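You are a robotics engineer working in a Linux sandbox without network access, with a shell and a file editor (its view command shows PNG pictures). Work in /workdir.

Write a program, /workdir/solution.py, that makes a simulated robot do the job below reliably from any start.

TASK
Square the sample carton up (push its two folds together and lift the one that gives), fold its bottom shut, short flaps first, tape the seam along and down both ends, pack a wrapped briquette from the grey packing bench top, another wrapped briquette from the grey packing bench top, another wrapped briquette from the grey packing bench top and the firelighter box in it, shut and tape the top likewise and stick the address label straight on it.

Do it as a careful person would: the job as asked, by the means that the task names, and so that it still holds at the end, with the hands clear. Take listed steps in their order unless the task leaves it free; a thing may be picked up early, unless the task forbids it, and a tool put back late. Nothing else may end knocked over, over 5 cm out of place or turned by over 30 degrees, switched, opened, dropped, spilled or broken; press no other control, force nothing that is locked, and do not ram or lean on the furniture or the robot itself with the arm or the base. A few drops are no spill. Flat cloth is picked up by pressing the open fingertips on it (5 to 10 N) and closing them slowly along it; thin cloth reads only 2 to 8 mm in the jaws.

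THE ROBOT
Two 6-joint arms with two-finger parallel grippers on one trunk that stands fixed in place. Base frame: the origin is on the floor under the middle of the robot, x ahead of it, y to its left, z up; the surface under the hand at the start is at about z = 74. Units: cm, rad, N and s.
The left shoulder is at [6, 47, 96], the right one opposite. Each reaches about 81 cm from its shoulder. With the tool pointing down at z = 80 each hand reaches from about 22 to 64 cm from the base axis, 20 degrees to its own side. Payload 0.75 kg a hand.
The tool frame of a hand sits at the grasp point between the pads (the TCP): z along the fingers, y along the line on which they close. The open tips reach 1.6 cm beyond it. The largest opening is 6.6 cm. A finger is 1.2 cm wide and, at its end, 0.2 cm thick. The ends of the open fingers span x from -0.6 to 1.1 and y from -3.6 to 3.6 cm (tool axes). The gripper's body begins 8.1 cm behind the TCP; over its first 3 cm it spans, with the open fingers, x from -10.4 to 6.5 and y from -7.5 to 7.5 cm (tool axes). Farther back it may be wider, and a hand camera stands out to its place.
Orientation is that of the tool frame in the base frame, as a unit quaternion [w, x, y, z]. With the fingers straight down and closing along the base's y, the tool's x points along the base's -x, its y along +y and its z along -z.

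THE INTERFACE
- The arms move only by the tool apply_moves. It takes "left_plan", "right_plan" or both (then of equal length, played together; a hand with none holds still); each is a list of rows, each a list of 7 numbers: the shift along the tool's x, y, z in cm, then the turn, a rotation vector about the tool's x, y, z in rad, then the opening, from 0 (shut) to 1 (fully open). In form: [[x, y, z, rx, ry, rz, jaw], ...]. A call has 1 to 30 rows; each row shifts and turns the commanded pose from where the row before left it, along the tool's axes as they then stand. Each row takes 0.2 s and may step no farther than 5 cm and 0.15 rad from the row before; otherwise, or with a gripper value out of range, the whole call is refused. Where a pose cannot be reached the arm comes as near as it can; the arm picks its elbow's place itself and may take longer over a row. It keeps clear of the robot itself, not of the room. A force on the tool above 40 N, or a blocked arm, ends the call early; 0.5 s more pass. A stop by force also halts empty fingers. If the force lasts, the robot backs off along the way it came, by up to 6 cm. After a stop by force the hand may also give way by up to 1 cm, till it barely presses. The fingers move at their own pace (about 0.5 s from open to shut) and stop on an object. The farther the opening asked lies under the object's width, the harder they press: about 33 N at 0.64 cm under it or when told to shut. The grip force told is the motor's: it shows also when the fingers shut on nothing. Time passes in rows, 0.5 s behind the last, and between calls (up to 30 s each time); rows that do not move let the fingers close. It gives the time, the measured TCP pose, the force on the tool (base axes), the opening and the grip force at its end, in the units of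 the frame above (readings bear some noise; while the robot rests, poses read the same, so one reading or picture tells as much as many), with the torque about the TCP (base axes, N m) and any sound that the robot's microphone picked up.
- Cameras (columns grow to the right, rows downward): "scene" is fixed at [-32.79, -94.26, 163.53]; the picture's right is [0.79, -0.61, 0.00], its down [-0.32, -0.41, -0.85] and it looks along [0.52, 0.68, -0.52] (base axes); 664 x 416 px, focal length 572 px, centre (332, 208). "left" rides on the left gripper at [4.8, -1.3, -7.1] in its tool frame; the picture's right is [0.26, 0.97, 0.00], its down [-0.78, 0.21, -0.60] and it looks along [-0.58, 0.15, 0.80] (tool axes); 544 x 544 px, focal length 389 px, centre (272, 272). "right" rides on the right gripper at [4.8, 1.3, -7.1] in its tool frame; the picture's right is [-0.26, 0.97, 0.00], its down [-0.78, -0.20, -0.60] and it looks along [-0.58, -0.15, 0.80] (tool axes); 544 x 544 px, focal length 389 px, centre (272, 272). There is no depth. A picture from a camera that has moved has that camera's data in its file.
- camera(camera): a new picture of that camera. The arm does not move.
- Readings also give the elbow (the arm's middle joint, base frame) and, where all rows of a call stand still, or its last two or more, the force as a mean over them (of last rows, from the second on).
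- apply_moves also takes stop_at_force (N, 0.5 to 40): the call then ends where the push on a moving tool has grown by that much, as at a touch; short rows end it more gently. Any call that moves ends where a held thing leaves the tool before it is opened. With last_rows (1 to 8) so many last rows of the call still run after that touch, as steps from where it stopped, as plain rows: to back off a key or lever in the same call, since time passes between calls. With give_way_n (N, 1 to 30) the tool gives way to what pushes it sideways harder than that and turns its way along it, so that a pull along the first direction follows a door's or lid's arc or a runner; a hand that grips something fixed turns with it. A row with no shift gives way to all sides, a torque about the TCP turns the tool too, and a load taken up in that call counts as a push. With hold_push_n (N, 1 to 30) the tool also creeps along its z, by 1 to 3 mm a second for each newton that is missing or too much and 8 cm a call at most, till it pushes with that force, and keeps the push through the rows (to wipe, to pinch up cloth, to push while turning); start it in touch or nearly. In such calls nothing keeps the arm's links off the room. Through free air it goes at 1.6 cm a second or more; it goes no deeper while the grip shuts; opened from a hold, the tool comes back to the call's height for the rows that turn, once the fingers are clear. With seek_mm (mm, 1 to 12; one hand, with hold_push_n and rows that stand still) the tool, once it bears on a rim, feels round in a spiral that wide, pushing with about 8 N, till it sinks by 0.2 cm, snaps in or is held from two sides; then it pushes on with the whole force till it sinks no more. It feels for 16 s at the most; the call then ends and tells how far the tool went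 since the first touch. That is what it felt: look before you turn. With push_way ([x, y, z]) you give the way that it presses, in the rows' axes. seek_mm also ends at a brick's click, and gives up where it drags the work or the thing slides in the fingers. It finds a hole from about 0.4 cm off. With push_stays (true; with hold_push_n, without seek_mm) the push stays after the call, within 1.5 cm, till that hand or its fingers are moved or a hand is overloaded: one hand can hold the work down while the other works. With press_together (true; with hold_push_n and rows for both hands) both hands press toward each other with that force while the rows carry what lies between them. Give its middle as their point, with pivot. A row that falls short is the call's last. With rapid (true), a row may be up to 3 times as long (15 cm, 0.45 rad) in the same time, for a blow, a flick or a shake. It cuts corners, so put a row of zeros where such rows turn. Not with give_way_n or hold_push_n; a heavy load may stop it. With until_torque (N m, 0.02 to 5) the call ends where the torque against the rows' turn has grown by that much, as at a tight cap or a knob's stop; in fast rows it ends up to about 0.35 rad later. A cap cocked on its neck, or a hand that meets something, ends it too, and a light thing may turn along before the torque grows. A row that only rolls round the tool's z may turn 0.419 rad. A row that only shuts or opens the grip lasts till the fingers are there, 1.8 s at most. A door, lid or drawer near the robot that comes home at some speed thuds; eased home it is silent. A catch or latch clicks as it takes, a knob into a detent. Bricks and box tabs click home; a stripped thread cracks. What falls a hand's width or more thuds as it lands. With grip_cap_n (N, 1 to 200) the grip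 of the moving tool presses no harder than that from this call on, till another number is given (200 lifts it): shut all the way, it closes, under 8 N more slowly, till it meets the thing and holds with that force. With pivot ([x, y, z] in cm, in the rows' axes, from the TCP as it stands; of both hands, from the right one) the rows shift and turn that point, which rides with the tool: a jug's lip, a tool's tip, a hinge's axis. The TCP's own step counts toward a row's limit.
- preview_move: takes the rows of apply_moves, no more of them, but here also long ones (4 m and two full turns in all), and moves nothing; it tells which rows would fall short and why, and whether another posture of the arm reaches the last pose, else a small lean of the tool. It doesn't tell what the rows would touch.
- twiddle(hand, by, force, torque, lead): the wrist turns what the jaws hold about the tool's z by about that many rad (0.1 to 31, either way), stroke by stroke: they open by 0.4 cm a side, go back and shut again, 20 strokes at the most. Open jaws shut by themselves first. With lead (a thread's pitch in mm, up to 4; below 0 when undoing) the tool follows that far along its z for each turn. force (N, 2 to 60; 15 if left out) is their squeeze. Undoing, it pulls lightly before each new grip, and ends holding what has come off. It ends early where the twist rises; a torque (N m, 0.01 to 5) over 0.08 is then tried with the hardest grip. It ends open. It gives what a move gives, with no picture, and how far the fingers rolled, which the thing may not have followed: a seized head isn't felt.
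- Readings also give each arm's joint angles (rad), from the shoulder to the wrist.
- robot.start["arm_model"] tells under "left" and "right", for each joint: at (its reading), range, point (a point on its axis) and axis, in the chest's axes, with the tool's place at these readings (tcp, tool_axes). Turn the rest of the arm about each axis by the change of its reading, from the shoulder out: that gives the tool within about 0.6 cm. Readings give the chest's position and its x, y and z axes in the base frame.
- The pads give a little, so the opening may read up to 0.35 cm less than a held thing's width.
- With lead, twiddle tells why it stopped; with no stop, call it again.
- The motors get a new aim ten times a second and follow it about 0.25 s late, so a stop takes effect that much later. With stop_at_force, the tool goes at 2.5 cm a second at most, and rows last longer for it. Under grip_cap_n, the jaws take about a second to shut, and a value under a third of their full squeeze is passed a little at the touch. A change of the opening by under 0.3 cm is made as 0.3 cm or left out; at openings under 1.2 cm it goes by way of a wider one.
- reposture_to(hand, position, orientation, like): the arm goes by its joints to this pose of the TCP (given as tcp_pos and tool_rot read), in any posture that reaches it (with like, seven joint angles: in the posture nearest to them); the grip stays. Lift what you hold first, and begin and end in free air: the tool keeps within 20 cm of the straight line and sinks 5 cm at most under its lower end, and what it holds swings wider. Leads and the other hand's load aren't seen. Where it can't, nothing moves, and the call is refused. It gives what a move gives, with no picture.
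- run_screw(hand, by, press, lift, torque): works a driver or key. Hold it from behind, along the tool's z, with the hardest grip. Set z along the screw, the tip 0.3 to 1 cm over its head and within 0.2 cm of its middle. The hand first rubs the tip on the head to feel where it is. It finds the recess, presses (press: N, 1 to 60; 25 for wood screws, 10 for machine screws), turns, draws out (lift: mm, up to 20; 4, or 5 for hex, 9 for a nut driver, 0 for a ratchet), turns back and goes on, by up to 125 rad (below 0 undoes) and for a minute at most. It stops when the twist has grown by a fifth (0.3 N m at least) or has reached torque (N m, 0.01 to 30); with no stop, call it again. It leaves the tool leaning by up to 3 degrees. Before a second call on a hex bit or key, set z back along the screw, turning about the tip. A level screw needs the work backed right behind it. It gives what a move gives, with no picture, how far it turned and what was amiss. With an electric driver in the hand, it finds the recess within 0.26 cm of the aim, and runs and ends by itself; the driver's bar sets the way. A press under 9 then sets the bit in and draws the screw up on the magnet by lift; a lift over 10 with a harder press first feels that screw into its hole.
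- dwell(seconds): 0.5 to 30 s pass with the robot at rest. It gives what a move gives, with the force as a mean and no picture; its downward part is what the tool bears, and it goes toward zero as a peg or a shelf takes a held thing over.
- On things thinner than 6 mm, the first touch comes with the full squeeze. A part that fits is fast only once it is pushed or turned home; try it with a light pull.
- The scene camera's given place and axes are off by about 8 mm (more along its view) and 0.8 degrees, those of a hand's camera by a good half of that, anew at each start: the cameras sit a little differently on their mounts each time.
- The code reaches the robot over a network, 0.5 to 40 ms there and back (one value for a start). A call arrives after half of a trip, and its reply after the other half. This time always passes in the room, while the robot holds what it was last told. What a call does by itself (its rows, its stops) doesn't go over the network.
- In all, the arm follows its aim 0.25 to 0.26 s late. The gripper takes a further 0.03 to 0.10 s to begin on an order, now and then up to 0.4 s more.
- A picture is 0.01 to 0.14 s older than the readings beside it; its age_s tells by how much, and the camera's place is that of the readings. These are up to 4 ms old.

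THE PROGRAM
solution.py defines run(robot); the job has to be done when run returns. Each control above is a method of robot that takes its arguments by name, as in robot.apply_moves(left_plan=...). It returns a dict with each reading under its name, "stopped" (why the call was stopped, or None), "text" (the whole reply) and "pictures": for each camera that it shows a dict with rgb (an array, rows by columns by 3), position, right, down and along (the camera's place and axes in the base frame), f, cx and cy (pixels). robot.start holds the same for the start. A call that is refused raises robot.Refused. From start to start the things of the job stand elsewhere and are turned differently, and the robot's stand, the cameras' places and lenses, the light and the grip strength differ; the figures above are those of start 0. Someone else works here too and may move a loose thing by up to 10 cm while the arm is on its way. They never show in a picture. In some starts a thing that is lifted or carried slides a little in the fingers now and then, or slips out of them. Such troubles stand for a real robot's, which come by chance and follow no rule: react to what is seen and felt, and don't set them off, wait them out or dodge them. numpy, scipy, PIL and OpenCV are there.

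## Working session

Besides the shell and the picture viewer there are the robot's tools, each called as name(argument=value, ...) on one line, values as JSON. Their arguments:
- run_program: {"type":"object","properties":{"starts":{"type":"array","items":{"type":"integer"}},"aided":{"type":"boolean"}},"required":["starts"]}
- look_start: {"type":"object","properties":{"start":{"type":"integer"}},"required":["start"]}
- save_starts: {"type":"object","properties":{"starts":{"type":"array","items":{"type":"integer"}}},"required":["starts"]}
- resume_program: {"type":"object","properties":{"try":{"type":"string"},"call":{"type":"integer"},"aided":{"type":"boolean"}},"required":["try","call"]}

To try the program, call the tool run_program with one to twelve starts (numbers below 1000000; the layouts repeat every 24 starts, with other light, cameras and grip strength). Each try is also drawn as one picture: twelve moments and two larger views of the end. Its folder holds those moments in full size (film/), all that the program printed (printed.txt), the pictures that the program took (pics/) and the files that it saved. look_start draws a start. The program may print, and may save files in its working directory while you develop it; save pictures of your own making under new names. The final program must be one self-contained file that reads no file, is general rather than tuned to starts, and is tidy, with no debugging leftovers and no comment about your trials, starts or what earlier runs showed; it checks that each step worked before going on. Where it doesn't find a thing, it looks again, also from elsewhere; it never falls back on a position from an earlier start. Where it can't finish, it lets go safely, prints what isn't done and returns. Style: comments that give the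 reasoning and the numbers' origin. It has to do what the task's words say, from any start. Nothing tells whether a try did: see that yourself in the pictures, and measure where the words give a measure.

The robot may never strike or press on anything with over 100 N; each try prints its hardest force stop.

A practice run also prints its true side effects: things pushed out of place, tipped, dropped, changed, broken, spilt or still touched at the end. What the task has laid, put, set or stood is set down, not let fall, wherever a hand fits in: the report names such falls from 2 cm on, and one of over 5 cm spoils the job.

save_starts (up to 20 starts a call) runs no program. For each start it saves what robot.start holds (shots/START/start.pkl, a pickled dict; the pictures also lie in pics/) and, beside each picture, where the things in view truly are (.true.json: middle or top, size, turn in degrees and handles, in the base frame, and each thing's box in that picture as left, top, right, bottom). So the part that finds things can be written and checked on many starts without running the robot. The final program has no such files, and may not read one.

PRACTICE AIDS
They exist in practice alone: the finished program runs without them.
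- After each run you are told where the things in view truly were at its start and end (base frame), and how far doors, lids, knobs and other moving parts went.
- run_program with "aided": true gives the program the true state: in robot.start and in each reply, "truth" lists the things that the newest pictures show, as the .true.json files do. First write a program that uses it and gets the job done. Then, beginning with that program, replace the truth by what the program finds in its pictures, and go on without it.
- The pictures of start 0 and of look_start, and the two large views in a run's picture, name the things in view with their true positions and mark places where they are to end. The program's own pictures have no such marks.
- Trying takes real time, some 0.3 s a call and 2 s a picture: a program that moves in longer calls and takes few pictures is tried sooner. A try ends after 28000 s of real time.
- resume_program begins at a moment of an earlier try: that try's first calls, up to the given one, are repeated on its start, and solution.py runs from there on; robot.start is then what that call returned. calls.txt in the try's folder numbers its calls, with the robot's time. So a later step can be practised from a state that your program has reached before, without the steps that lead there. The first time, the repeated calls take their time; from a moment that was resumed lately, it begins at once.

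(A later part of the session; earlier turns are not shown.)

```bash
cd /workdir && cat src2/a_geom.py src2/b_arm.py
```

```text
import contextlib
import copy
import functools
import itertools
import math
import re

import cv2
import numpy as np
from scipy.interpolate import interp1d
from scipy.ndimage import gaussian_filter1d, minimum_filter1d
from scipy.spatial.transform import Rotation

# ----------------------------------------------------------------------------------------------
# Geometry. Lengths are in cm; angles are in rad unless a function says degrees.
# ----------------------------------------------------------------------------------------------

X, Y, Z = np.eye(3)
HANDS = ("left", "right")
OTHER = {"left": "right", "right": "left"}
BENCH = 74.0  # height of the bench top, from the task


class Trouble(Exception):
    """A step cannot be done, or its check failed."""


def vec(*values):
    return np.array(values, float)


def norm(v):
    return np.linalg.norm(v, axis=-1)


def unit(v):
    v = np.asarray(v, float)
    return v / np.linalg.norm(v, axis=-1, keepdims=True)


def cos(degrees):
    return np.cos(np.radians(degrees))


def sin(degrees):
    return np.sin(np.radians(degrees))


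def heading(degrees):
    return vec(cos(degrees), sin(degrees), 0)


def bearing(v):
    """Direction of v on the bench, in degrees."""
    return math.degrees(math.atan2(v[1], v[0]))


def rot(v):
    return cv2.Rodrigues(np.asarray(v, float))[0]


def about(axis, degrees):
    return rot(axis * math.radians(degrees))


def rotvec(R):
    return Rotation.from_matrix(R).as_rotvec()


def axes(z, x=None, y=None):
    """The rotation with this z axis whose x (or y) axis is nearest to the one given."""
    z = unit(z)
    y = np.cross(z, x) if y is None else np.asarray(y, float)
    y = unit(y - z * (y @ z))
    return np.column_stack([np.cross(y, z), y, z])


class Pose:
    """A frame: origin p and axes R. pose @ thing takes a pose or points to the outer frame."""

    def __init__(self, p=(0, 0, 0), R=np.eye(3)):
        self.p, self.R = np.array(p, float), np.array(R, float)
        self.x, self.y, self.z = self.R.T

    def __matmul__(self, thing):
        if isinstance(thing, Pose):
            return Pose(self.p + self.R @ thing.p, self.R @ thing.R)
        return self.p + np.asarray(thing, float) @ self.R.T

    def __add__(self, shift):
        return Pose(self.p + shift, self.R)

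    def __sub__(self, shift):
        return Pose(self.p - shift, self.R)

    def inv(self):
        return Pose(-self.p @ self.R, self.R.T)

    def back(self, distance):
        return self + -distance * self.z

    def turned(self, R, centre):
        return Pose(centre + R @ (self.p - centre), R @ self.R)


def flat(p, degrees, z=BENCH):
    """An upright frame at height z whose x axis has the given bearing."""
    return Pose((p[0], p[1], z), about(Z, degrees))


def placed(R, local, point):
    """The pose with axes R whose own point `local` lies at `point`."""
    return Pose(point - R @ local, R)


def block(frame, low, high):
    """A box, as (pose of its middle, half sizes), from two opposite corners in a frame."""
    low, high = np.array(low, float), np.array(high, float)
    return Pose(frame @ ((low + high) / 2), frame.R), np.abs(high - low) / 2


def box_distance(points, boxes):
    """Signed distance from each point to the nearest of the boxes."""
    nearest = np.full(points.shape[:-1], 99.0)
    for frame, half in boxes:
        d = np.abs((points - frame.p) @ frame.R) - half
        nearest = np.minimum(nearest, norm(np.maximum(d, 0)) + np.minimum(d.max(-1), 0))
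    return nearest


# ----------------------------------------------------------------------------------------------
# One arm: kinematics, joint errors and a hull of spheres
# ----------------------------------------------------------------------------------------------

# Link lengths, the elbow's offset angle and the joint ranges are those of
# robot.start["arm_model"]. Its third joint is fixed, which leaves six.
UPPER_ARM, FOREARM, HAND, ELBOW_OFFSET = 30.585, 30.0, 19.97, 0.1959
JOINT_LOW = vec(-3.054, -1.815, 0.035, -3.054, -1.832, -3.054)
JOINT_HIGH = vec(3.054, 1.2217, 3.106, 3.054, 2.199, 3.054)
OPEN = 6.6  # widest opening of the jaws

# The servos stop short by a dead band and sag under the arm's weight. Both were fitted to the
# difference between commanded and read joint angles in free air, and are added to each command.
DEAD_BAND = np.radians([0.12, 0.53, 0.42, 0.18, 0.18, 0.15])
SAG_PER_NM = np.radians([0, 0.15, 0.13, 0.5, 0.3, 0])
# Under a push they give way like springs (fitted to the torque readings). A hand presses with a
# chosen force, and stays in place, when its command lies that much beyond what it touches.
GIVE_PER_NM = np.radians([0.8, 0.2, 0.25, 0.9, 0.45, 5.0])

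# Spheres (x, y, z, radius) round the gripper in the tool frame, measured in pictures that one
# hand took of the other. A finger's y counts outward from its pad.
FINGER = vec((.25, .1, 1.15, .5), (.2, .5, -.3, .9), (.9, 1.2, -2.3, 1), (-.8, 1.2, -2.3, 1),
             (1.8, 1.55, -4.5, 1.2), (-1.7, 1.55, -4.5, 1.2))
BODY = vec(*[(0, y, -8.4, 1.8) for y in (-6.2, -3.7, -1.2, 1.2, 3.7, 6.2)],  # rail
           *[(x, y, z, 1.9) for x, z in ((-10, -11), (-7.6, -11.9)) for y in (-.8, .8)],  # mount
           (-5, 0, -12, 1.6), (-1.2, 0, -11.3, 3), (0, 0, -15.5, 3.8), (0, 0, -20, 3.6))  # motors
TOOL_IN_WRIST = np.column_stack([-Z, Y, X])


def spin(axis, angles):
    """Rotations about a coordinate axis (0, 1 or 2), one for each angle."""
    i, j = (axis + 1) % 3, (axis + 2) % 3
    R = np.zeros((len(angles), 3, 3))
    R[:, axis, axis] = 1
    R[:, i, i] = R[:, j, j] = np.cos(angles)
    R[:, j, i] = np.sin(angles)
    R[:, i, j] = -R[:, j, i]
    return R


class Arm:
    """Joint angles are always the motors' readings; poses are true ones, as far as calibrated."""

    def __init__(self, hand):
        self.hand = hand
        self.side = 1.0 if hand == "left" else -1.0
        self.sign = vec(-self.side, 1, 1, -self.side, 1, -self.side)  # the left arm is mirrored
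        self.shoulder = vec(6, 47 * self.side, 96)
        self.offset = np.zeros(6)  # true joint angles less the readings
        self.shift = np.zeros(3)  # true place of the shoulder less the given one
        self.mount = self.camera = None  # the camera's given and true pose in the tool frame
        self.cast = np.zeros(2)  # how warm and how red the grey bench looks to that camera
        self.q = None  # where the arm was last sent
        self.gap = OPEN  # the opening last asked for
        self.load = np.zeros((0, 4))  # spheres round what the hand holds, in the tool frame
        self.push = np.zeros(6)  # the force (N) and torque (N cm) it was last told to exert
        self.sent = None  # the pose the robot has as its command
        self.trend = np.zeros(6)  # each joint's last direction, for the dead band

    def chain(self, Q, true=True):
        """TCP, tool axes, joint centres (shoulder, elbow, wrist) and joint axes for rows of Q."""
        a = (np.atleast_2d(Q) + self.offset * true) * self.sign
        shoulder = np.tile(self.shoulder + self.shift * true, (len(a), 1))
        waist = spin(2, a[:, 0])
        elbow = shoulder + UPPER_ARM * (waist @ spin(1, a[:, 1] + ELBOW_OFFSET))[:, :, 2]
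        fore = waist @ spin(1, a[:, 1] + a[:, 2] - np.pi / 2) @ spin(0, a[:, 3])
        wrist = elbow + FOREARM * fore[:, :, 0]
        R = fore @ spin(1, a[:, 4]) @ spin(0, a[:, 5]) @ TOOL_IN_WRIST
        joint_axes = np.stack([waist[:, :, 2], waist[:, :, 1], waist[:, :, 1], fore[:, :, 0],
                               fore[:, :, 1], R[:, :, 2]], 1) * self.sign[:, None]
        return wrist + HAND * R[:, :, 2], R, (shoulder, elbow, wrist), joint_axes

    def tool(self, q=None, true=True):
        p, R = self.chain(self.q if q is None else q, true)[:2]
        return Pose(p[0], R[0])

    def sag(self, q, push=np.zeros(6)):
        """How far each joint gives under a push and the links' weights (kg, of a ViperX 300)."""
        p, R, centres, joint_axes = self.chain(q, False)
        (s, e, w), z = [c[0] for c in centres], R[0, :, 2]
        joints, torque = np.array([s, s, e, w, w, w]), np.zeros(6)
        links = ((.79, s + .68 * (e - s)), (.32, e + .35 * (w - e)), (.41, e + .84 * (w - e)),
                 (.115, w + 4.7 * z), (.6, w + 11 * z))
        for n, (mass, centre) in enumerate(links, 2):
            torque[:n] += mass * .0981 * np.cross(centre - joints[:n], joint_axes[0, :n])[:, 2]
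        pushing = ((np.cross(p - joints, push[:3]) + push[3:]) * joint_axes[0]).sum(1) / 100
        return SAG_PER_NM * torque - GIVE_PER_NM * pushing

    def solve(self, P, R, roll=None, flip=1):
        """Joint angles along the tool places P and axes R, without a jump of the wrist.

        The forearm's roll goes on from `roll`, else `flip` picks one of the two wrist postures.
        Where the wrist is nearly straight the roll follows only in part: an exact answer
        would spin it round for the sake of a degree.
        """
        z = R[:, :, 2]
        for _ in range(2):
            w = P - HAND * z - self.shoulder - self.shift
            d = np.clip(norm(w), 1, UPPER_ARM + FOREARM - 1e-6)
            slope = np.arctan2(np.hypot(w[:, 0], w[:, 1]), w[:, 2])
            upper = slope - np.arccos((UPPER_ARM**2 + d * d - FOREARM**2) / (2 * UPPER_ARM * d))
            lower = slope + np.arccos((FOREARM**2 + d * d - UPPER_ARM**2) / (2 * FOREARM * d))
            waist = np.arctan2(w[:, 1], w[:, 0])
            fore = spin(2, waist) @ spin(1, lower - np.pi / 2)
            M = fore.transpose(0, 2, 1) @ R @ TOOL_IN_WRIST.T
            exact = np.arctan2(flip * M[:, 1, 0], -flip * M[:, 2, 0])
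            now = exact[0] if roll is None else (roll + self.offset[3]) * self.sign[3]
            rolls = np.zeros(len(P))
            for i, bent in enumerate(1 - M[:, 0, 0] ** 2):
                now += ((exact[i] - now + np.pi / 2) % np.pi - np.pi / 2) * min(1, bent / .12**2)
                rolls[i] = now
            pitch = np.arctan2(M[:, 1, 0] * np.sin(rolls) - M[:, 2, 0] * np.cos(rolls), M[:, 0, 0])
            wrist = spin(0, rolls) @ spin(1, pitch)
            z = (fore @ wrist)[:, :, 0]
        rest = wrist.transpose(0, 2, 1) @ M
        twist = np.unwrap(np.arctan2(rest[:, 2, 1] - rest[:, 1, 2], rest[:, 1, 1] + rest[:, 2, 2]))
        upper -= ELBOW_OFFSET
        angles = np.column_stack([waist, upper, lower - upper, rolls, pitch, twist])
        return angles * self.sign - self.offset

    def spheres(self, Q, gap):
        """Centres (rows of Q, spheres, 3) and radii: the fingers, the body, the arm, the load."""
        p, R, (shoulder, elbow, wrist), _ = self.chain(Q)
        lens = vec((5.2, -1.4 * self.side, -8, 1.3))
        parts = np.vstack([FINGER, FINGER * vec(1, -1, 1, 1), BODY, lens, self.load])
        local = np.tile(parts[:, :3], (len(p), 1, 1))
        local[:, :FINGERS, 1] += np.reshape(gap, (-1, 1)) / 2 * np.sign(parts[:FINGERS, 1])
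        centres = p[:, None] + local @ R.transpose(0, 2, 1)
        links = [elbow + t * (wrist - elbow) for t in (0, .2, .4, .55, .7, .85)]
        links += [shoulder + t * (elbow - shoulder) for t in (.6, .8)]
        n = len(parts) - len(self.load)
        return (np.concatenate([centres[:, :n], np.stack(links, 1), centres[:, n:]], 1),
                np.r_[parts[:n, 3], np.full(len(links), 3.4), parts[n:, 3]])


FINGERS = 2 * len(FINGER)  # so many of an arm's spheres are the fingers'


def joint_room(Q):
    """Least angle left to a joint's end. The elbow's is 0.3 rad short of the stretched arm."""
    low = JOINT_LOW.copy()
    low[2] = ELBOW_OFFSET + 0.3
    return np.minimum(Q - low, JOINT_HIGH - Q).min()


def wrist_room(Q):
    """A nearly straight wrist counts as little room (cm), a forearm that has to spin as none."""
    spinning = np.abs(np.diff(Q[:, 3])).max(initial=0)
    return min(0.6 + 5 * np.abs(Q[:, 4]).min(), 6 * (0.75 - spinning))


class Aim:
    """A point of a hand's way: its pose, its opening (None: as before) and the force it exerts."""

    def __init__(self, pose, gap=None, force=(0, 0, 0), at=(0, 0, 0)):
        self.pose, self.gap = pose, gap
        self.push = np.r_[force, np.cross(pose.R @ at, force)]


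def interpolate(ways, step, turn):
    """Cut lists of aims, one for each hand and played together, into rows: P, R, gaps, pushes."""
    count = max(len(way) for way in ways.values())
    ways = {hand: way + way[-1:] * (count - len(way)) for hand, way in ways.items()}
    rows = {hand: [(a.pose.p, a.pose.R, a.gap, a.push)] for hand, (a, *_) in ways.items()}
    for k in range(1, count):
        legs = {hand: (b.pose.p - a.pose.p, rotvec(a.pose.R.T @ b.pose.R), b.push - a.push)
                for hand, way in ways.items() for a, b in [way[k - 1:k + 1]]}
        n = max(1, *(math.ceil(max(norm(d) / step, norm(v) / turn, norm(f[:3]) / 3))
                     for d, v, f in legs.values()))
        for hand, (d, v, f) in legs.items():
            a, b = ways[hand][k - 1:k + 1]
            rows[hand] += [(a.pose.p + d * t, a.pose.R @ rot(v * t), b.gap, a.push + f * t)
                           for t in np.arange(1, n + 1) / n]
    return {hand: [np.array(column) for column in zip(*rows[hand])] for hand in ways}
```

```bash
cd /workdir && cat src2/c_bot.py src2/d_things.py src2/z_dev.py
```

```text
# ----------------------------------------------------------------------------------------------
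# Both arms: checked moves among the known things
# ----------------------------------------------------------------------------------------------

# The robot's own plate (front edge and top triangulated from hand pictures), the arms' feet on
# it, and the camera pole.
PLATE = 17.7
ROBOT_BODY = [block(Pose(), (-30, -62, 70), (PLATE, 62, 83.6)),
              block(Pose(), (-2, 39, 83), (14, 55, 93)), block(Pose(), (-2, -55, 83), (14, -39, 93)),
              block(Pose(), (1, 42, 93), (11, 52, 101)), block(Pose(), (1, -52, 93), (11, -42, 101)),
              block(Pose(), (-30, -8, 83), (-6, 8, 170))]


class Mover:
    def __init__(self, robot):
        self.robot, self.reply = robot, robot.start
        self.arms = {hand: Arm(hand) for hand in HANDS}
        self.world = {"bench": [block(Pose(), (0, -150, 0), (150, 150, BENCH))], "robot": ROBOT_BODY}
        self.heard = ""  # the sounds of the last move
        self.random = np.random.default_rng(0)

    # -- readings

    def joints(self, hand):
        return np.delete(np.array(self.reply[hand + "_joint angles"], float), 2)

    def where(self, hand):
        return self.arms[hand].tool(self.joints(hand))

    def aim(self, hand):
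        return self.arms[hand].tool()

    def opening(self, hand):
        return self.reply[hand + "_finger_gap"]

    # -- commands

    def settle(self, hand, q=None, push=np.zeros(6)):
        """Send the arm to q (or where it is) by an absolute command, so that its aim is known."""
        arm = self.arms[hand]
        q = self.joints(hand) if q is None else q
        command = q - arm.sag(q, push)
        pose = arm.tool(command, true=False)
        x, y, z, w = Rotation.from_matrix(pose.R).as_quat()
        self.reply = self.robot.reposture_to(hand=hand, position=pose.p.tolist(),
                                             orientation=[w, x, y, z],
                                             like=np.insert(command, 2, 0).tolist())
        arm.q, arm.push, arm.sent, arm.trend = q, push, pose, np.zeros(6)

    def play(self, paths, rest=0):
        """Run {hand: (joint rows, gaps, pushes)} and then `rest` still rows."""
        first, count = 0, max(len(path[0]) for path in paths.values()) + rest
        self.heard = ""
        while first < count:
            plans = {}
            for hand, (Q, gaps, pushes) in paths.items():
                arm, rows = self.arms[hand], []
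                for i in np.minimum(np.arange(first, min(first + 30, count)), len(Q) - 1):
                    arm.trend = np.clip(arm.trend + (Q[i] - arm.q) / .003, -1, 1)
                    arm.q, arm.gap, arm.push = Q[i], float(gaps[i]), pushes[i]
                    command = arm.q - arm.sag(arm.q, arm.push) + DEAD_BAND * arm.trend
                    pose = arm.tool(command, true=False)
                    row, arm.sent = arm.sent.inv() @ pose, pose
                    rows.append([*row.p.tolist(), *rotvec(row.R).tolist(), arm.gap / OPEN])
                plans[hand + "_plan"] = rows
            self.reply = self.robot.apply_moves(**plans)
            self.heard += str(self.reply.get("heard", ""))
            if self.reply["stopped"]:
                for hand, arm in self.arms.items():  # a stop makes both aim where they stand
                    arm.q, arm.push = self.joints(hand), np.zeros(6)
                    arm.sent = arm.tool(arm.q - arm.sag(arm.q), true=False)
                raise Trouble(self.reply["stopped"])
            # The robot gives up on a row that rolls a nearly straight wrist. Going there by the
            # joints gets past it.
            short = [re.search(r"\d+", str(note)) for key, note in self.reply.items()
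                     if "out of reach" in key]
            first += int(short[0].group()) + 1 if short else 30
            for hand, (Q, _, pushes) in paths.items() if short else ():
                i = min(first, len(Q)) - 1
                self.settle(hand, Q[i], pushes[i])

    def aims(self, hand, way):
        """A way may be a pose, an aim or a list of them; a gap holds till the next is given."""
        gap, full = self.arms[hand].gap, []
        for point in way if isinstance(way, list) else [way]:
            point = copy.copy(point) if isinstance(point, Aim) else Aim(point)
            gap = point.gap = gap if point.gap is None else point.gap
            full.append(point)
        return full

    def go(self, step=2.0, turn=0.1, rest=0, **ways):
        """Move in straight lines through the given aims, `step` cm and `turn` rad a row."""
        for hand, way in ways.items():
            ways[hand] = self.aims(hand, self.aim(hand)) + self.aims(hand, way)
            ways[hand][0].push = self.arms[hand].push
        paths, cuts = {}, 1
        for hand, (P, R, gaps, pushes) in interpolate(ways, step, turn).items():
            Q = self.arms[hand].solve(P, R, self.arms[hand].q[3])
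            if joint_room(Q[1:]) < -0.2 or np.any((Q[1:] > JOINT_HIGH) | (Q[1:] < JOINT_LOW)):
                raise Trouble(f"the {hand} arm cannot reach along its way")
            paths[hand] = Q, gaps, pushes
            cuts = np.maximum(cuts, np.ceil(np.abs(np.diff(Q, axis=0)).max(1) / .2))
        times = np.r_[0, np.cumsum(cuts)]  # no joint is to turn by more than 0.2 rad in a row
        self.play({hand: [interp1d(times, column, axis=0)(np.arange(1, times[-1] + 1))
                          for column in path] for hand, path in paths.items()}, rest)

    def grip(self, hand, gap):
        arm = self.arms[hand]
        self.play({hand: ([arm.q], [gap], [arm.push])}, rest=3)
        return self.opening(hand)

    def lag(self, hand):
        return self.aim(hand).p - self.where(hand).p

    def needed_force(self, hand, most):
        """The force that the hand should be told to exert, to make good most of its lag."""
        arm = self.arms[hand]
        give = [arm.tool(arm.q + arm.sag(arm.q) - arm.sag(arm.q, np.r_[newton, 0, 0, 0])).p - arm.tool().p
                for newton in (X, Y, Z)]
        # 0.15 cm/N is added, so that friction does not call for much force where the arm is stiff.
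        force = arm.push[:3] + .8 * np.linalg.solve(give + .15 * np.eye(3), self.lag(hand))
        return force * min(1, most / norm(force))

    # -- planning

    def hull(self, hand, Q=None, gaps=None):
        arm = self.arms[hand]
        gaps = self.opening(hand) if gaps is None or len(arm.load) else gaps
        return arm.spheres(arm.q if Q is None else Q, gaps)

    def clearance(self, hull, other=None, touch=(), poke=(), ignore=()):
        """For each row, the room round an arm.

        Fingers and load may meet the things in `touch`, the fingertips alone those in `poke`.
        """
        centres, radii = hull
        room, n = np.full(len(centres), 99.0), np.arange(len(radii))
        for name, boxes in self.world.items():
            if name not in ignore:
                part = ((n >= FINGERS) & (n < FINGERS + len(BODY) + 9) if name in touch else
                        (n != 0) & (n != len(FINGER)) if name in poke else n)
                room = np.minimum(room, (box_distance(centres[:, part], boxes) - radii[part]).min(1))
        if other is not None:
            apart = norm(centres[:, :, None] - other[0][:, None]) - radii[:, None] - other[1]
            room = np.minimum(room, apart.min((1, 2)) - 1)  # the robot keeps about 1 cm itself
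        return room

    def rate(self, ways, beat=-99.0, **kinds):
        """Least room (cm) along ways that are played together, and the joint angles along them.

        A joint's room counts as 1 cm for each 0.05 rad. Of equally good postures the one nearer
        to the present one wins. Ways that cannot `beat` a given room are not looked at in full.
        """
        rows = interpolate({hand: self.aims(hand, way) for hand, way in ways.items()}, 2.5, .2)
        room, paths = 99.0, {}
        for hand, (P, R, *_) in rows.items():
            arm = self.arms[hand]
            both = [arm.solve(P, R, flip=flip) for flip in (1, -1)]
            paths[hand] = max(both, key=lambda Q: min(joint_room(Q), .2) - .003 * norm(Q[0] - arm.q))
            room = min(room, 20 * joint_room(paths[hand]), wrist_room(paths[hand]))
        other = None
        for hand, Q in paths.items():
            if room > beat:
                hull = self.hull(hand, Q, rows[hand][2])
                room, other = min(room, self.clearance(hull, other, **kinds).min()), hull
        return room, paths

    def roomiest(self, options, make, enough=1.5, need=0.0, **kinds):
        """The first option whose ways, make(*option), have enough room, or else the roomiest.

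        Gives the room and the option, which is None if none has what is needed.
        """
        most, best = need, None
        for option in options:
            room = self.rate(make(*option), beat=most, **kinds)[0]
            if room > most:
                most, best = room, option
            if room >= enough:
                break
        return most, best

    def choose(self, what, *args, **kinds):
        best = self.roomiest(*args, **kinds)[1]
        if best is None:
            raise Trouble(f"there is no room to {what}")
        return best

    def plan(self, what, options, make, *limits, **kinds):
        return make(*self.choose(what, options, make, *limits, **kinds))

    @contextlib.contextmanager
    def keeping_out(self, *boxes):
        self.world["kept free"] = list(boxes)
        try:
            yield
        finally:
            del self.world["kept free"]

    def choose_pair(self, what, options, make, enough=1.5, need=0.0, **kinds):
        """An option for each hand's way, make(hand, *option), such that the two go together."""
        options = list(options)
        good = [sorted(options, key=lambda o: -min(enough, self.rate({hand: make(hand, *o)}, need,
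                                                                     **kinds)[0]))[:5]
                for hand in HANDS]
        pair = self.choose(what, itertools.product(*good),
                           lambda *two: {hand: make(hand, *o) for hand, o in zip(HANDS, two)},
                           enough, need, **kinds)
        return dict(zip(HANDS, pair))

    def route(self, hand, goal, gap, margin):
        """Postures from here to the goal, joined by clear straight lines in joint space."""
        start, other = self.arms[hand].q, self.hull(OTHER[hand])
        ends = np.array([start, goal])
        tight = self.clearance(self.hull(hand, ends, gap), other) - .15

        def clear(a, b):
            Q = np.linspace(a, b, int(norm((b - a) * vec(55, 55, 45, 18, 25, 14)) / 2) + 2)
            # The robot is given poses, so it cannot be told to roll a straight wrist.
            if np.abs(Q[:, 4]).min() < .15 and abs(b[3] - a[3]) > abs(b[4] - a[4]) + .05:
                return False
            # Near its ends a route need only be as clear as they are.
            need = np.minimum(margin, (tight + 4 * norm(Q[:, None] - ends)).min(1))
            return bool((self.clearance(self.hull(hand, Q, gap), other) >= need).all())

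        if clear(start, goal):
            return [start, goal]
        trees = [[start]], [[goal]]  # each entry is a route from that tree's root
        for n in range(500):
            # Detours begin small and lean upward (shoulder back), where the free air is.
            spread = min(1, .15 + n / 100)
            via = start + self.random.uniform() * (goal - start)
            via += spread * self.random.normal((0, -.4, -.2, 0, 0, 0), (.4, .35, .4, .8, .7, .8))
            via = np.clip(via, JOINT_LOW + vec(1.2, .5, .5, .1, .1, .1), JOINT_HIGH - .1)
            joined = []
            for tree in trees:
                for branch in sorted(tree, key=lambda b: norm(b[-1] - via) + .2 * len(b))[:2]:
                    if clear(branch[-1], via):
                        tree.append(branch + [via])
                        joined.append(branch)
                        break
            if len(joined) == 2:
                points, k = joined[0] + [via] + joined[1][::-1], 1
                while k < len(points) - 1:
                    if clear(points[k - 1], points[k + 1]):
                        del points[k]
                    else:
                        k += 1
                return points
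        raise Trouble(f"the {hand} arm finds no clear way")

    def travel(self, hand, goal, gap=None, margin=2.5, pace=1.0):
        """Go through free air to a posture, easing in and out so that the arm does not swing."""
        arm = self.arms[hand]
        gap = arm.gap if gap is None else gap
        points, rows = self.route(hand, goal, max(gap, self.opening(hand)), margin), []
            P, R = arm.chain(np.linspace(a, b, 21))[:2]
            turn = Rotation.from_matrix(R[:-1].transpose(0, 2, 1) @ R[1:]).magnitude().max()
            n = max(20 * norm(np.diff(P, axis=0)).max() / 4, 20 * turn / .125,
                    np.abs(b - a).max() / .15)  # within a row's 5 cm and 0.15 rad
            steps = np.r_[.4, np.ones(math.ceil(max(n / pace - .8, 0))), .4]
            rows += [a + (b - a) * t for t in np.cumsum(steps) / steps.sum()]
        self.play({hand: (rows, [gap] * len(rows), np.zeros((len(rows), 6)))})
        if np.abs(self.joints(hand) - goal).max() > .05:
            self.settle(hand, goal)

    def retreat(self, hand):
        """Draw a hand straight out of a tight place, the way that gains most room."""
        here, other = self.aim(hand), self.hull(OTHER[hand])
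        if self.clearance(self.hull(hand), other)[0] < 1:
            def gain(shift):
                path = self.arms[hand].solve(here.p + np.outer((.2, .5, 1), shift),
                                             np.array([here.R] * 3), self.arms[hand].q[3])
                room = self.clearance(self.hull(hand, path), other)
                return np.minimum(room, 2).sum() + min(0, 200 * joint_room(path))

            ways = [-here.z, Z, Z - here.z] + [Z + heading(b) for b in range(0, 360, 60)]
            self.go(**{hand: here + max(5 * unit(ways), key=gain)})

    def park(self, hand):
        self.retreat(hand)
        self.travel(hand, vec(.25, -.3, 1.75, 0, 1.65, 0))  # high up, before its own shoulder

    def begin(self, ways):
        """Bring the hands to the first poses of their ways. An idle hand makes way."""
        paths = self.rate(ways, beat=99)[1]

        def room(hand):
            path = paths[hand] if len(ways) == 1 else paths[hand][0]
            return self.clearance(self.hull(hand, path), self.hull(OTHER[hand]), ignore=self.world).min()

        for n, hand in enumerate(sorted(ways, key=room, reverse=True)):
            if n == 0 and room(hand) < 4 and not self.arms[OTHER[hand]].push.any():
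                self.park(OTHER[hand])
            self.retreat(hand)
            self.travel(hand, paths[hand][0], self.aims(hand, ways[hand])[0].gap)

    def follow(self, ways, **how):
        self.begin(ways)
        self.go(**{hand: way[1:] for hand, way in ways.items()}, **how)

    def wait(self, seconds):
        self.reply = self.robot.dwell(seconds=seconds)


# ----------------------------------------------------------------------------------------------
# The things of the job. Their sizes were measured in calibrated hand pictures.
# ----------------------------------------------------------------------------------------------

LENGTH, WIDTH, BOARD = 22.0, 15.0, 0.3  # the carton's inside, and its card
LONG_HINGE, SHORT_HINGE = 5.1, 4.7  # from the middle of the walls to the flaps' creases
LID = 5.25  # and to the outside of the shut flaps
FLAP = 7.55
BOTTOM, TOP = -1, 1


class Carton:
    """x runs along the seams, z toward the top, from the middle. Walls 0 and 2 are the long ones.

    As the flat carton lies, wall 0 is on the bench and x points to the left fold.
    """

    def __init__(self, pose, skew):
        self.pose, self.skew = pose, skew  # skew: degrees between the walls at the two folds
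        self.flaps = {end: np.zeros(4) for end in (BOTTOM, TOP)}  # degrees inward

    def wall(self, i):
        """The frame in the middle of a wall's inner face (y inward), and its half sizes."""
        a, b = LENGTH / 2 * X, WIDTH / 2 * heading(180 - self.skew)
        middle, along = ((-b, a), (a, b), (b, -a), (-a, -b))[i]
        frame = self.pose @ Pose(middle, axes(Z, x=along))
        return frame, norm(along), SHORT_HINGE if i % 2 else LONG_HINGE

    def flap(self, end, i, degrees=None):
        """The frame on a flap's crease: z out along the flap, y to its inner side."""
        frame, _, hinge = self.wall(i)
        a = self.flaps[end][i] if degrees is None else degrees
        return frame @ Pose(end * hinge * Z, axes((0, sin(a), end * cos(a)), x=end * X))

    def panels(self):
        boxes = []
        for i in range(4):
            frame, half, hinge = self.wall(i)
            boxes.append(block(frame, (-half, -BOARD, -hinge), (half, 0, hinge)))
            boxes += [block(self.flap(end, i), (BOARD - half, -BOARD, 0), (half - BOARD, 0, FLAP))
                      for end in (BOTTOM, TOP)]
        return boxes

    def points(self):
        grid = vec(*itertools.product(np.linspace(-1, 1, 5), [0], (-1, 0, 1)))
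        return np.vstack([frame @ (half * grid) for frame, half in self.panels()])

    def at(self, pose):
        other = copy.deepcopy(self)
        other.pose = pose
        return other

    def moved(self, shift, degrees):
        return self.at(Pose(self.pose.p + shift, about(Z, degrees) @ self.pose.R))

    def skewed(self, skew):
        """Lying on a wall, its middle rises with the skew."""
        other = self.at(self.pose + (not self.up) * WIDTH / 2 * (sin(skew) - sin(self.skew)) * Z)
        other.skew = skew
        return other

    @property
    def up(self):
        """The end that is uppermost, or 0 while the carton lies on a wall."""
        return round(self.pose.z[2])

    @property
    def lid(self):
        """The upright frame in the middle of the upper end's seam, once that is shut."""
        return Pose(self.pose.p + LID * Z, axes(Z, x=self.pose.x))


# ---- development hooks (never part of the final file)
import pickle, time, copy
np.set_printoptions(precision=2, suppress=True, linewidth=170)
def plain(o):
    if isinstance(o,Pose): return ('Pose',o.p,o.R)
    if type(o).__name__ in globals() and hasattr(o,'__dict__') and type(o).__module__==Pose.__module__: return ('Obj',type(o).__name__,plain(o.__dict__))
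    if isinstance(o,dict): return {k:plain(v) for k,v in o.items()}
    if isinstance(o,(list,tuple)): return type(o)(plain(v) for v in o)
    return copy.deepcopy(o)
def unplain(o):
    if isinstance(o,tuple) and len(o)==3 and isinstance(o[0],str):
        if o[0]=='Pose': return Pose(o[1],o[2])
        if o[0]=='Obj':
            x=object.__new__(globals()[o[1]]);x.__dict__.update(unplain(o[2]));return x
    if isinstance(o,dict): return {k:unplain(v) for k,v in o.items()}
    if isinstance(o,(list,tuple)): return type(o)(unplain(v) for v in o)
    return o
class Spy:
    def __init__(s,robot):
        s._r=robot;s.start=robot.start;s.Refused=robot.Refused;s.n=0;s.log=[];s.pics=[];s.states={};s.job=None;s.truth={};s.verbose=True
        s.take(robot.start)
    def take(s,r):
        s.fresh={}
        for t in r.get('truth') or []: s.fresh.setdefault(t['name'].replace('sample carton ',''),t)
        s.truth.update(s.fresh)
    def __getattr__(s,name):
        def call(**kw):
            r=getattr(s._r,name)(**kw);s.n+=1;j=s.job
            s.states[s.n]=plain({k:v for k,v in j.__dict__.items() if k not in('robot','reply','views','shots')})
            if name=='camera':
                pic=dict(r['pictures'][kw['camera']]);s.take(r)
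                pic.update(cam=kw['camera'],n=s.n,truth=r.get('truth'),read={k:v for k,v in j.reply.items() if k not in('pictures','truth','text','arm_model')});s.pics.append(pic)
            else:
                s.log.append((s.n,name,{k:v for k,v in r.items() if k not in('pictures','truth','text')}))
                extra={k:v for k,v in r.items() if not k.startswith(('left_','right_','chest')) and k not in('t','text','truth','pictures','stopped') and 'allow' not in k and 'stop' not in k}
                for h in HANDS:
                    if h+'_plan' in kw and (s.verbose or r['stopped'] or extra):
                        a=j.arms[h];m=a.tool(np.delete(r[h+'_joint angles'],2));c=a.tool()
                        print(f'#{s.n} {h[0]}',c.p.round(1),'d',(m.p-c.p).round(1),'r%.1f'%np.degrees(norm(rotvec(m.R.T@c.R))),'F',np.round(r[h+'_ft_force']),'g',r[h+'_finger_gap'],(r['stopped'] or '')[:90],extra or '')
                if name=='reposture_to' and s.n>2: print(f'#{s.n} reposture',kw['hand'],np.array(j.reply[kw['hand']+'_joint angles'])-kw['like'])
            return r
        return call
def angles(j,*cams):
    s=j.robot;T={}
    for c in cams: s.camera(camera=c);T.update(s.fresh)
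    if not cams: T=s.fresh
    s.last=T
    d={''.join(w[0] for w in k.split()[:2]):t['now'] for k,t in T.items() if 'now' in t}
    w=d.pop('bw',None);w=None if w is None else round(180-w,1);w=d.pop('lw',w);w=d.pop('rw',w)
    print('   #%d wall'%s.n,w,' '.join(f'{k}={v:.0f}' for k,v in sorted(d.items(),key=lambda kv:kv[0][::-1])),*[(t.get('centre',t.get('top')),t.get('yaw'),t.get('tilt')) for k,t in T.items() if k in('sample carton',)])
STATE=None
def run(robot):
    spy=Spy(robot);j=spy.job=globals().get('Job',Mover)(spy)
    try:
        if STATE:
            spy.n=STATE[0];j.__dict__.update(unplain(STATE[1]))
            for a in j.arms.values(): a.__dict__.setdefault('push',np.zeros(6))
            if 'left_tcp_pos' not in j.reply: j.reply=spy.dwell(seconds=.5)
        main(j)
    finally: pickle.dump(dict(log=spy.log,pics=spy.pics,states=spy.states),open('log.pkl','wb'))
def usecal(j,st=18):
    C={18:(([.12,.1,-.3,.07,.72,2.3],[.14,.03,-.18]),([.39,.06,.18,-1.08,-.07,1.4],[.13,-.1,-.18]))}[st]
    for h,c in zip(HANDS,C): j.arms[h].offset=np.radians(c[0]);j.arms[h].shift=vec(*c[1])
```

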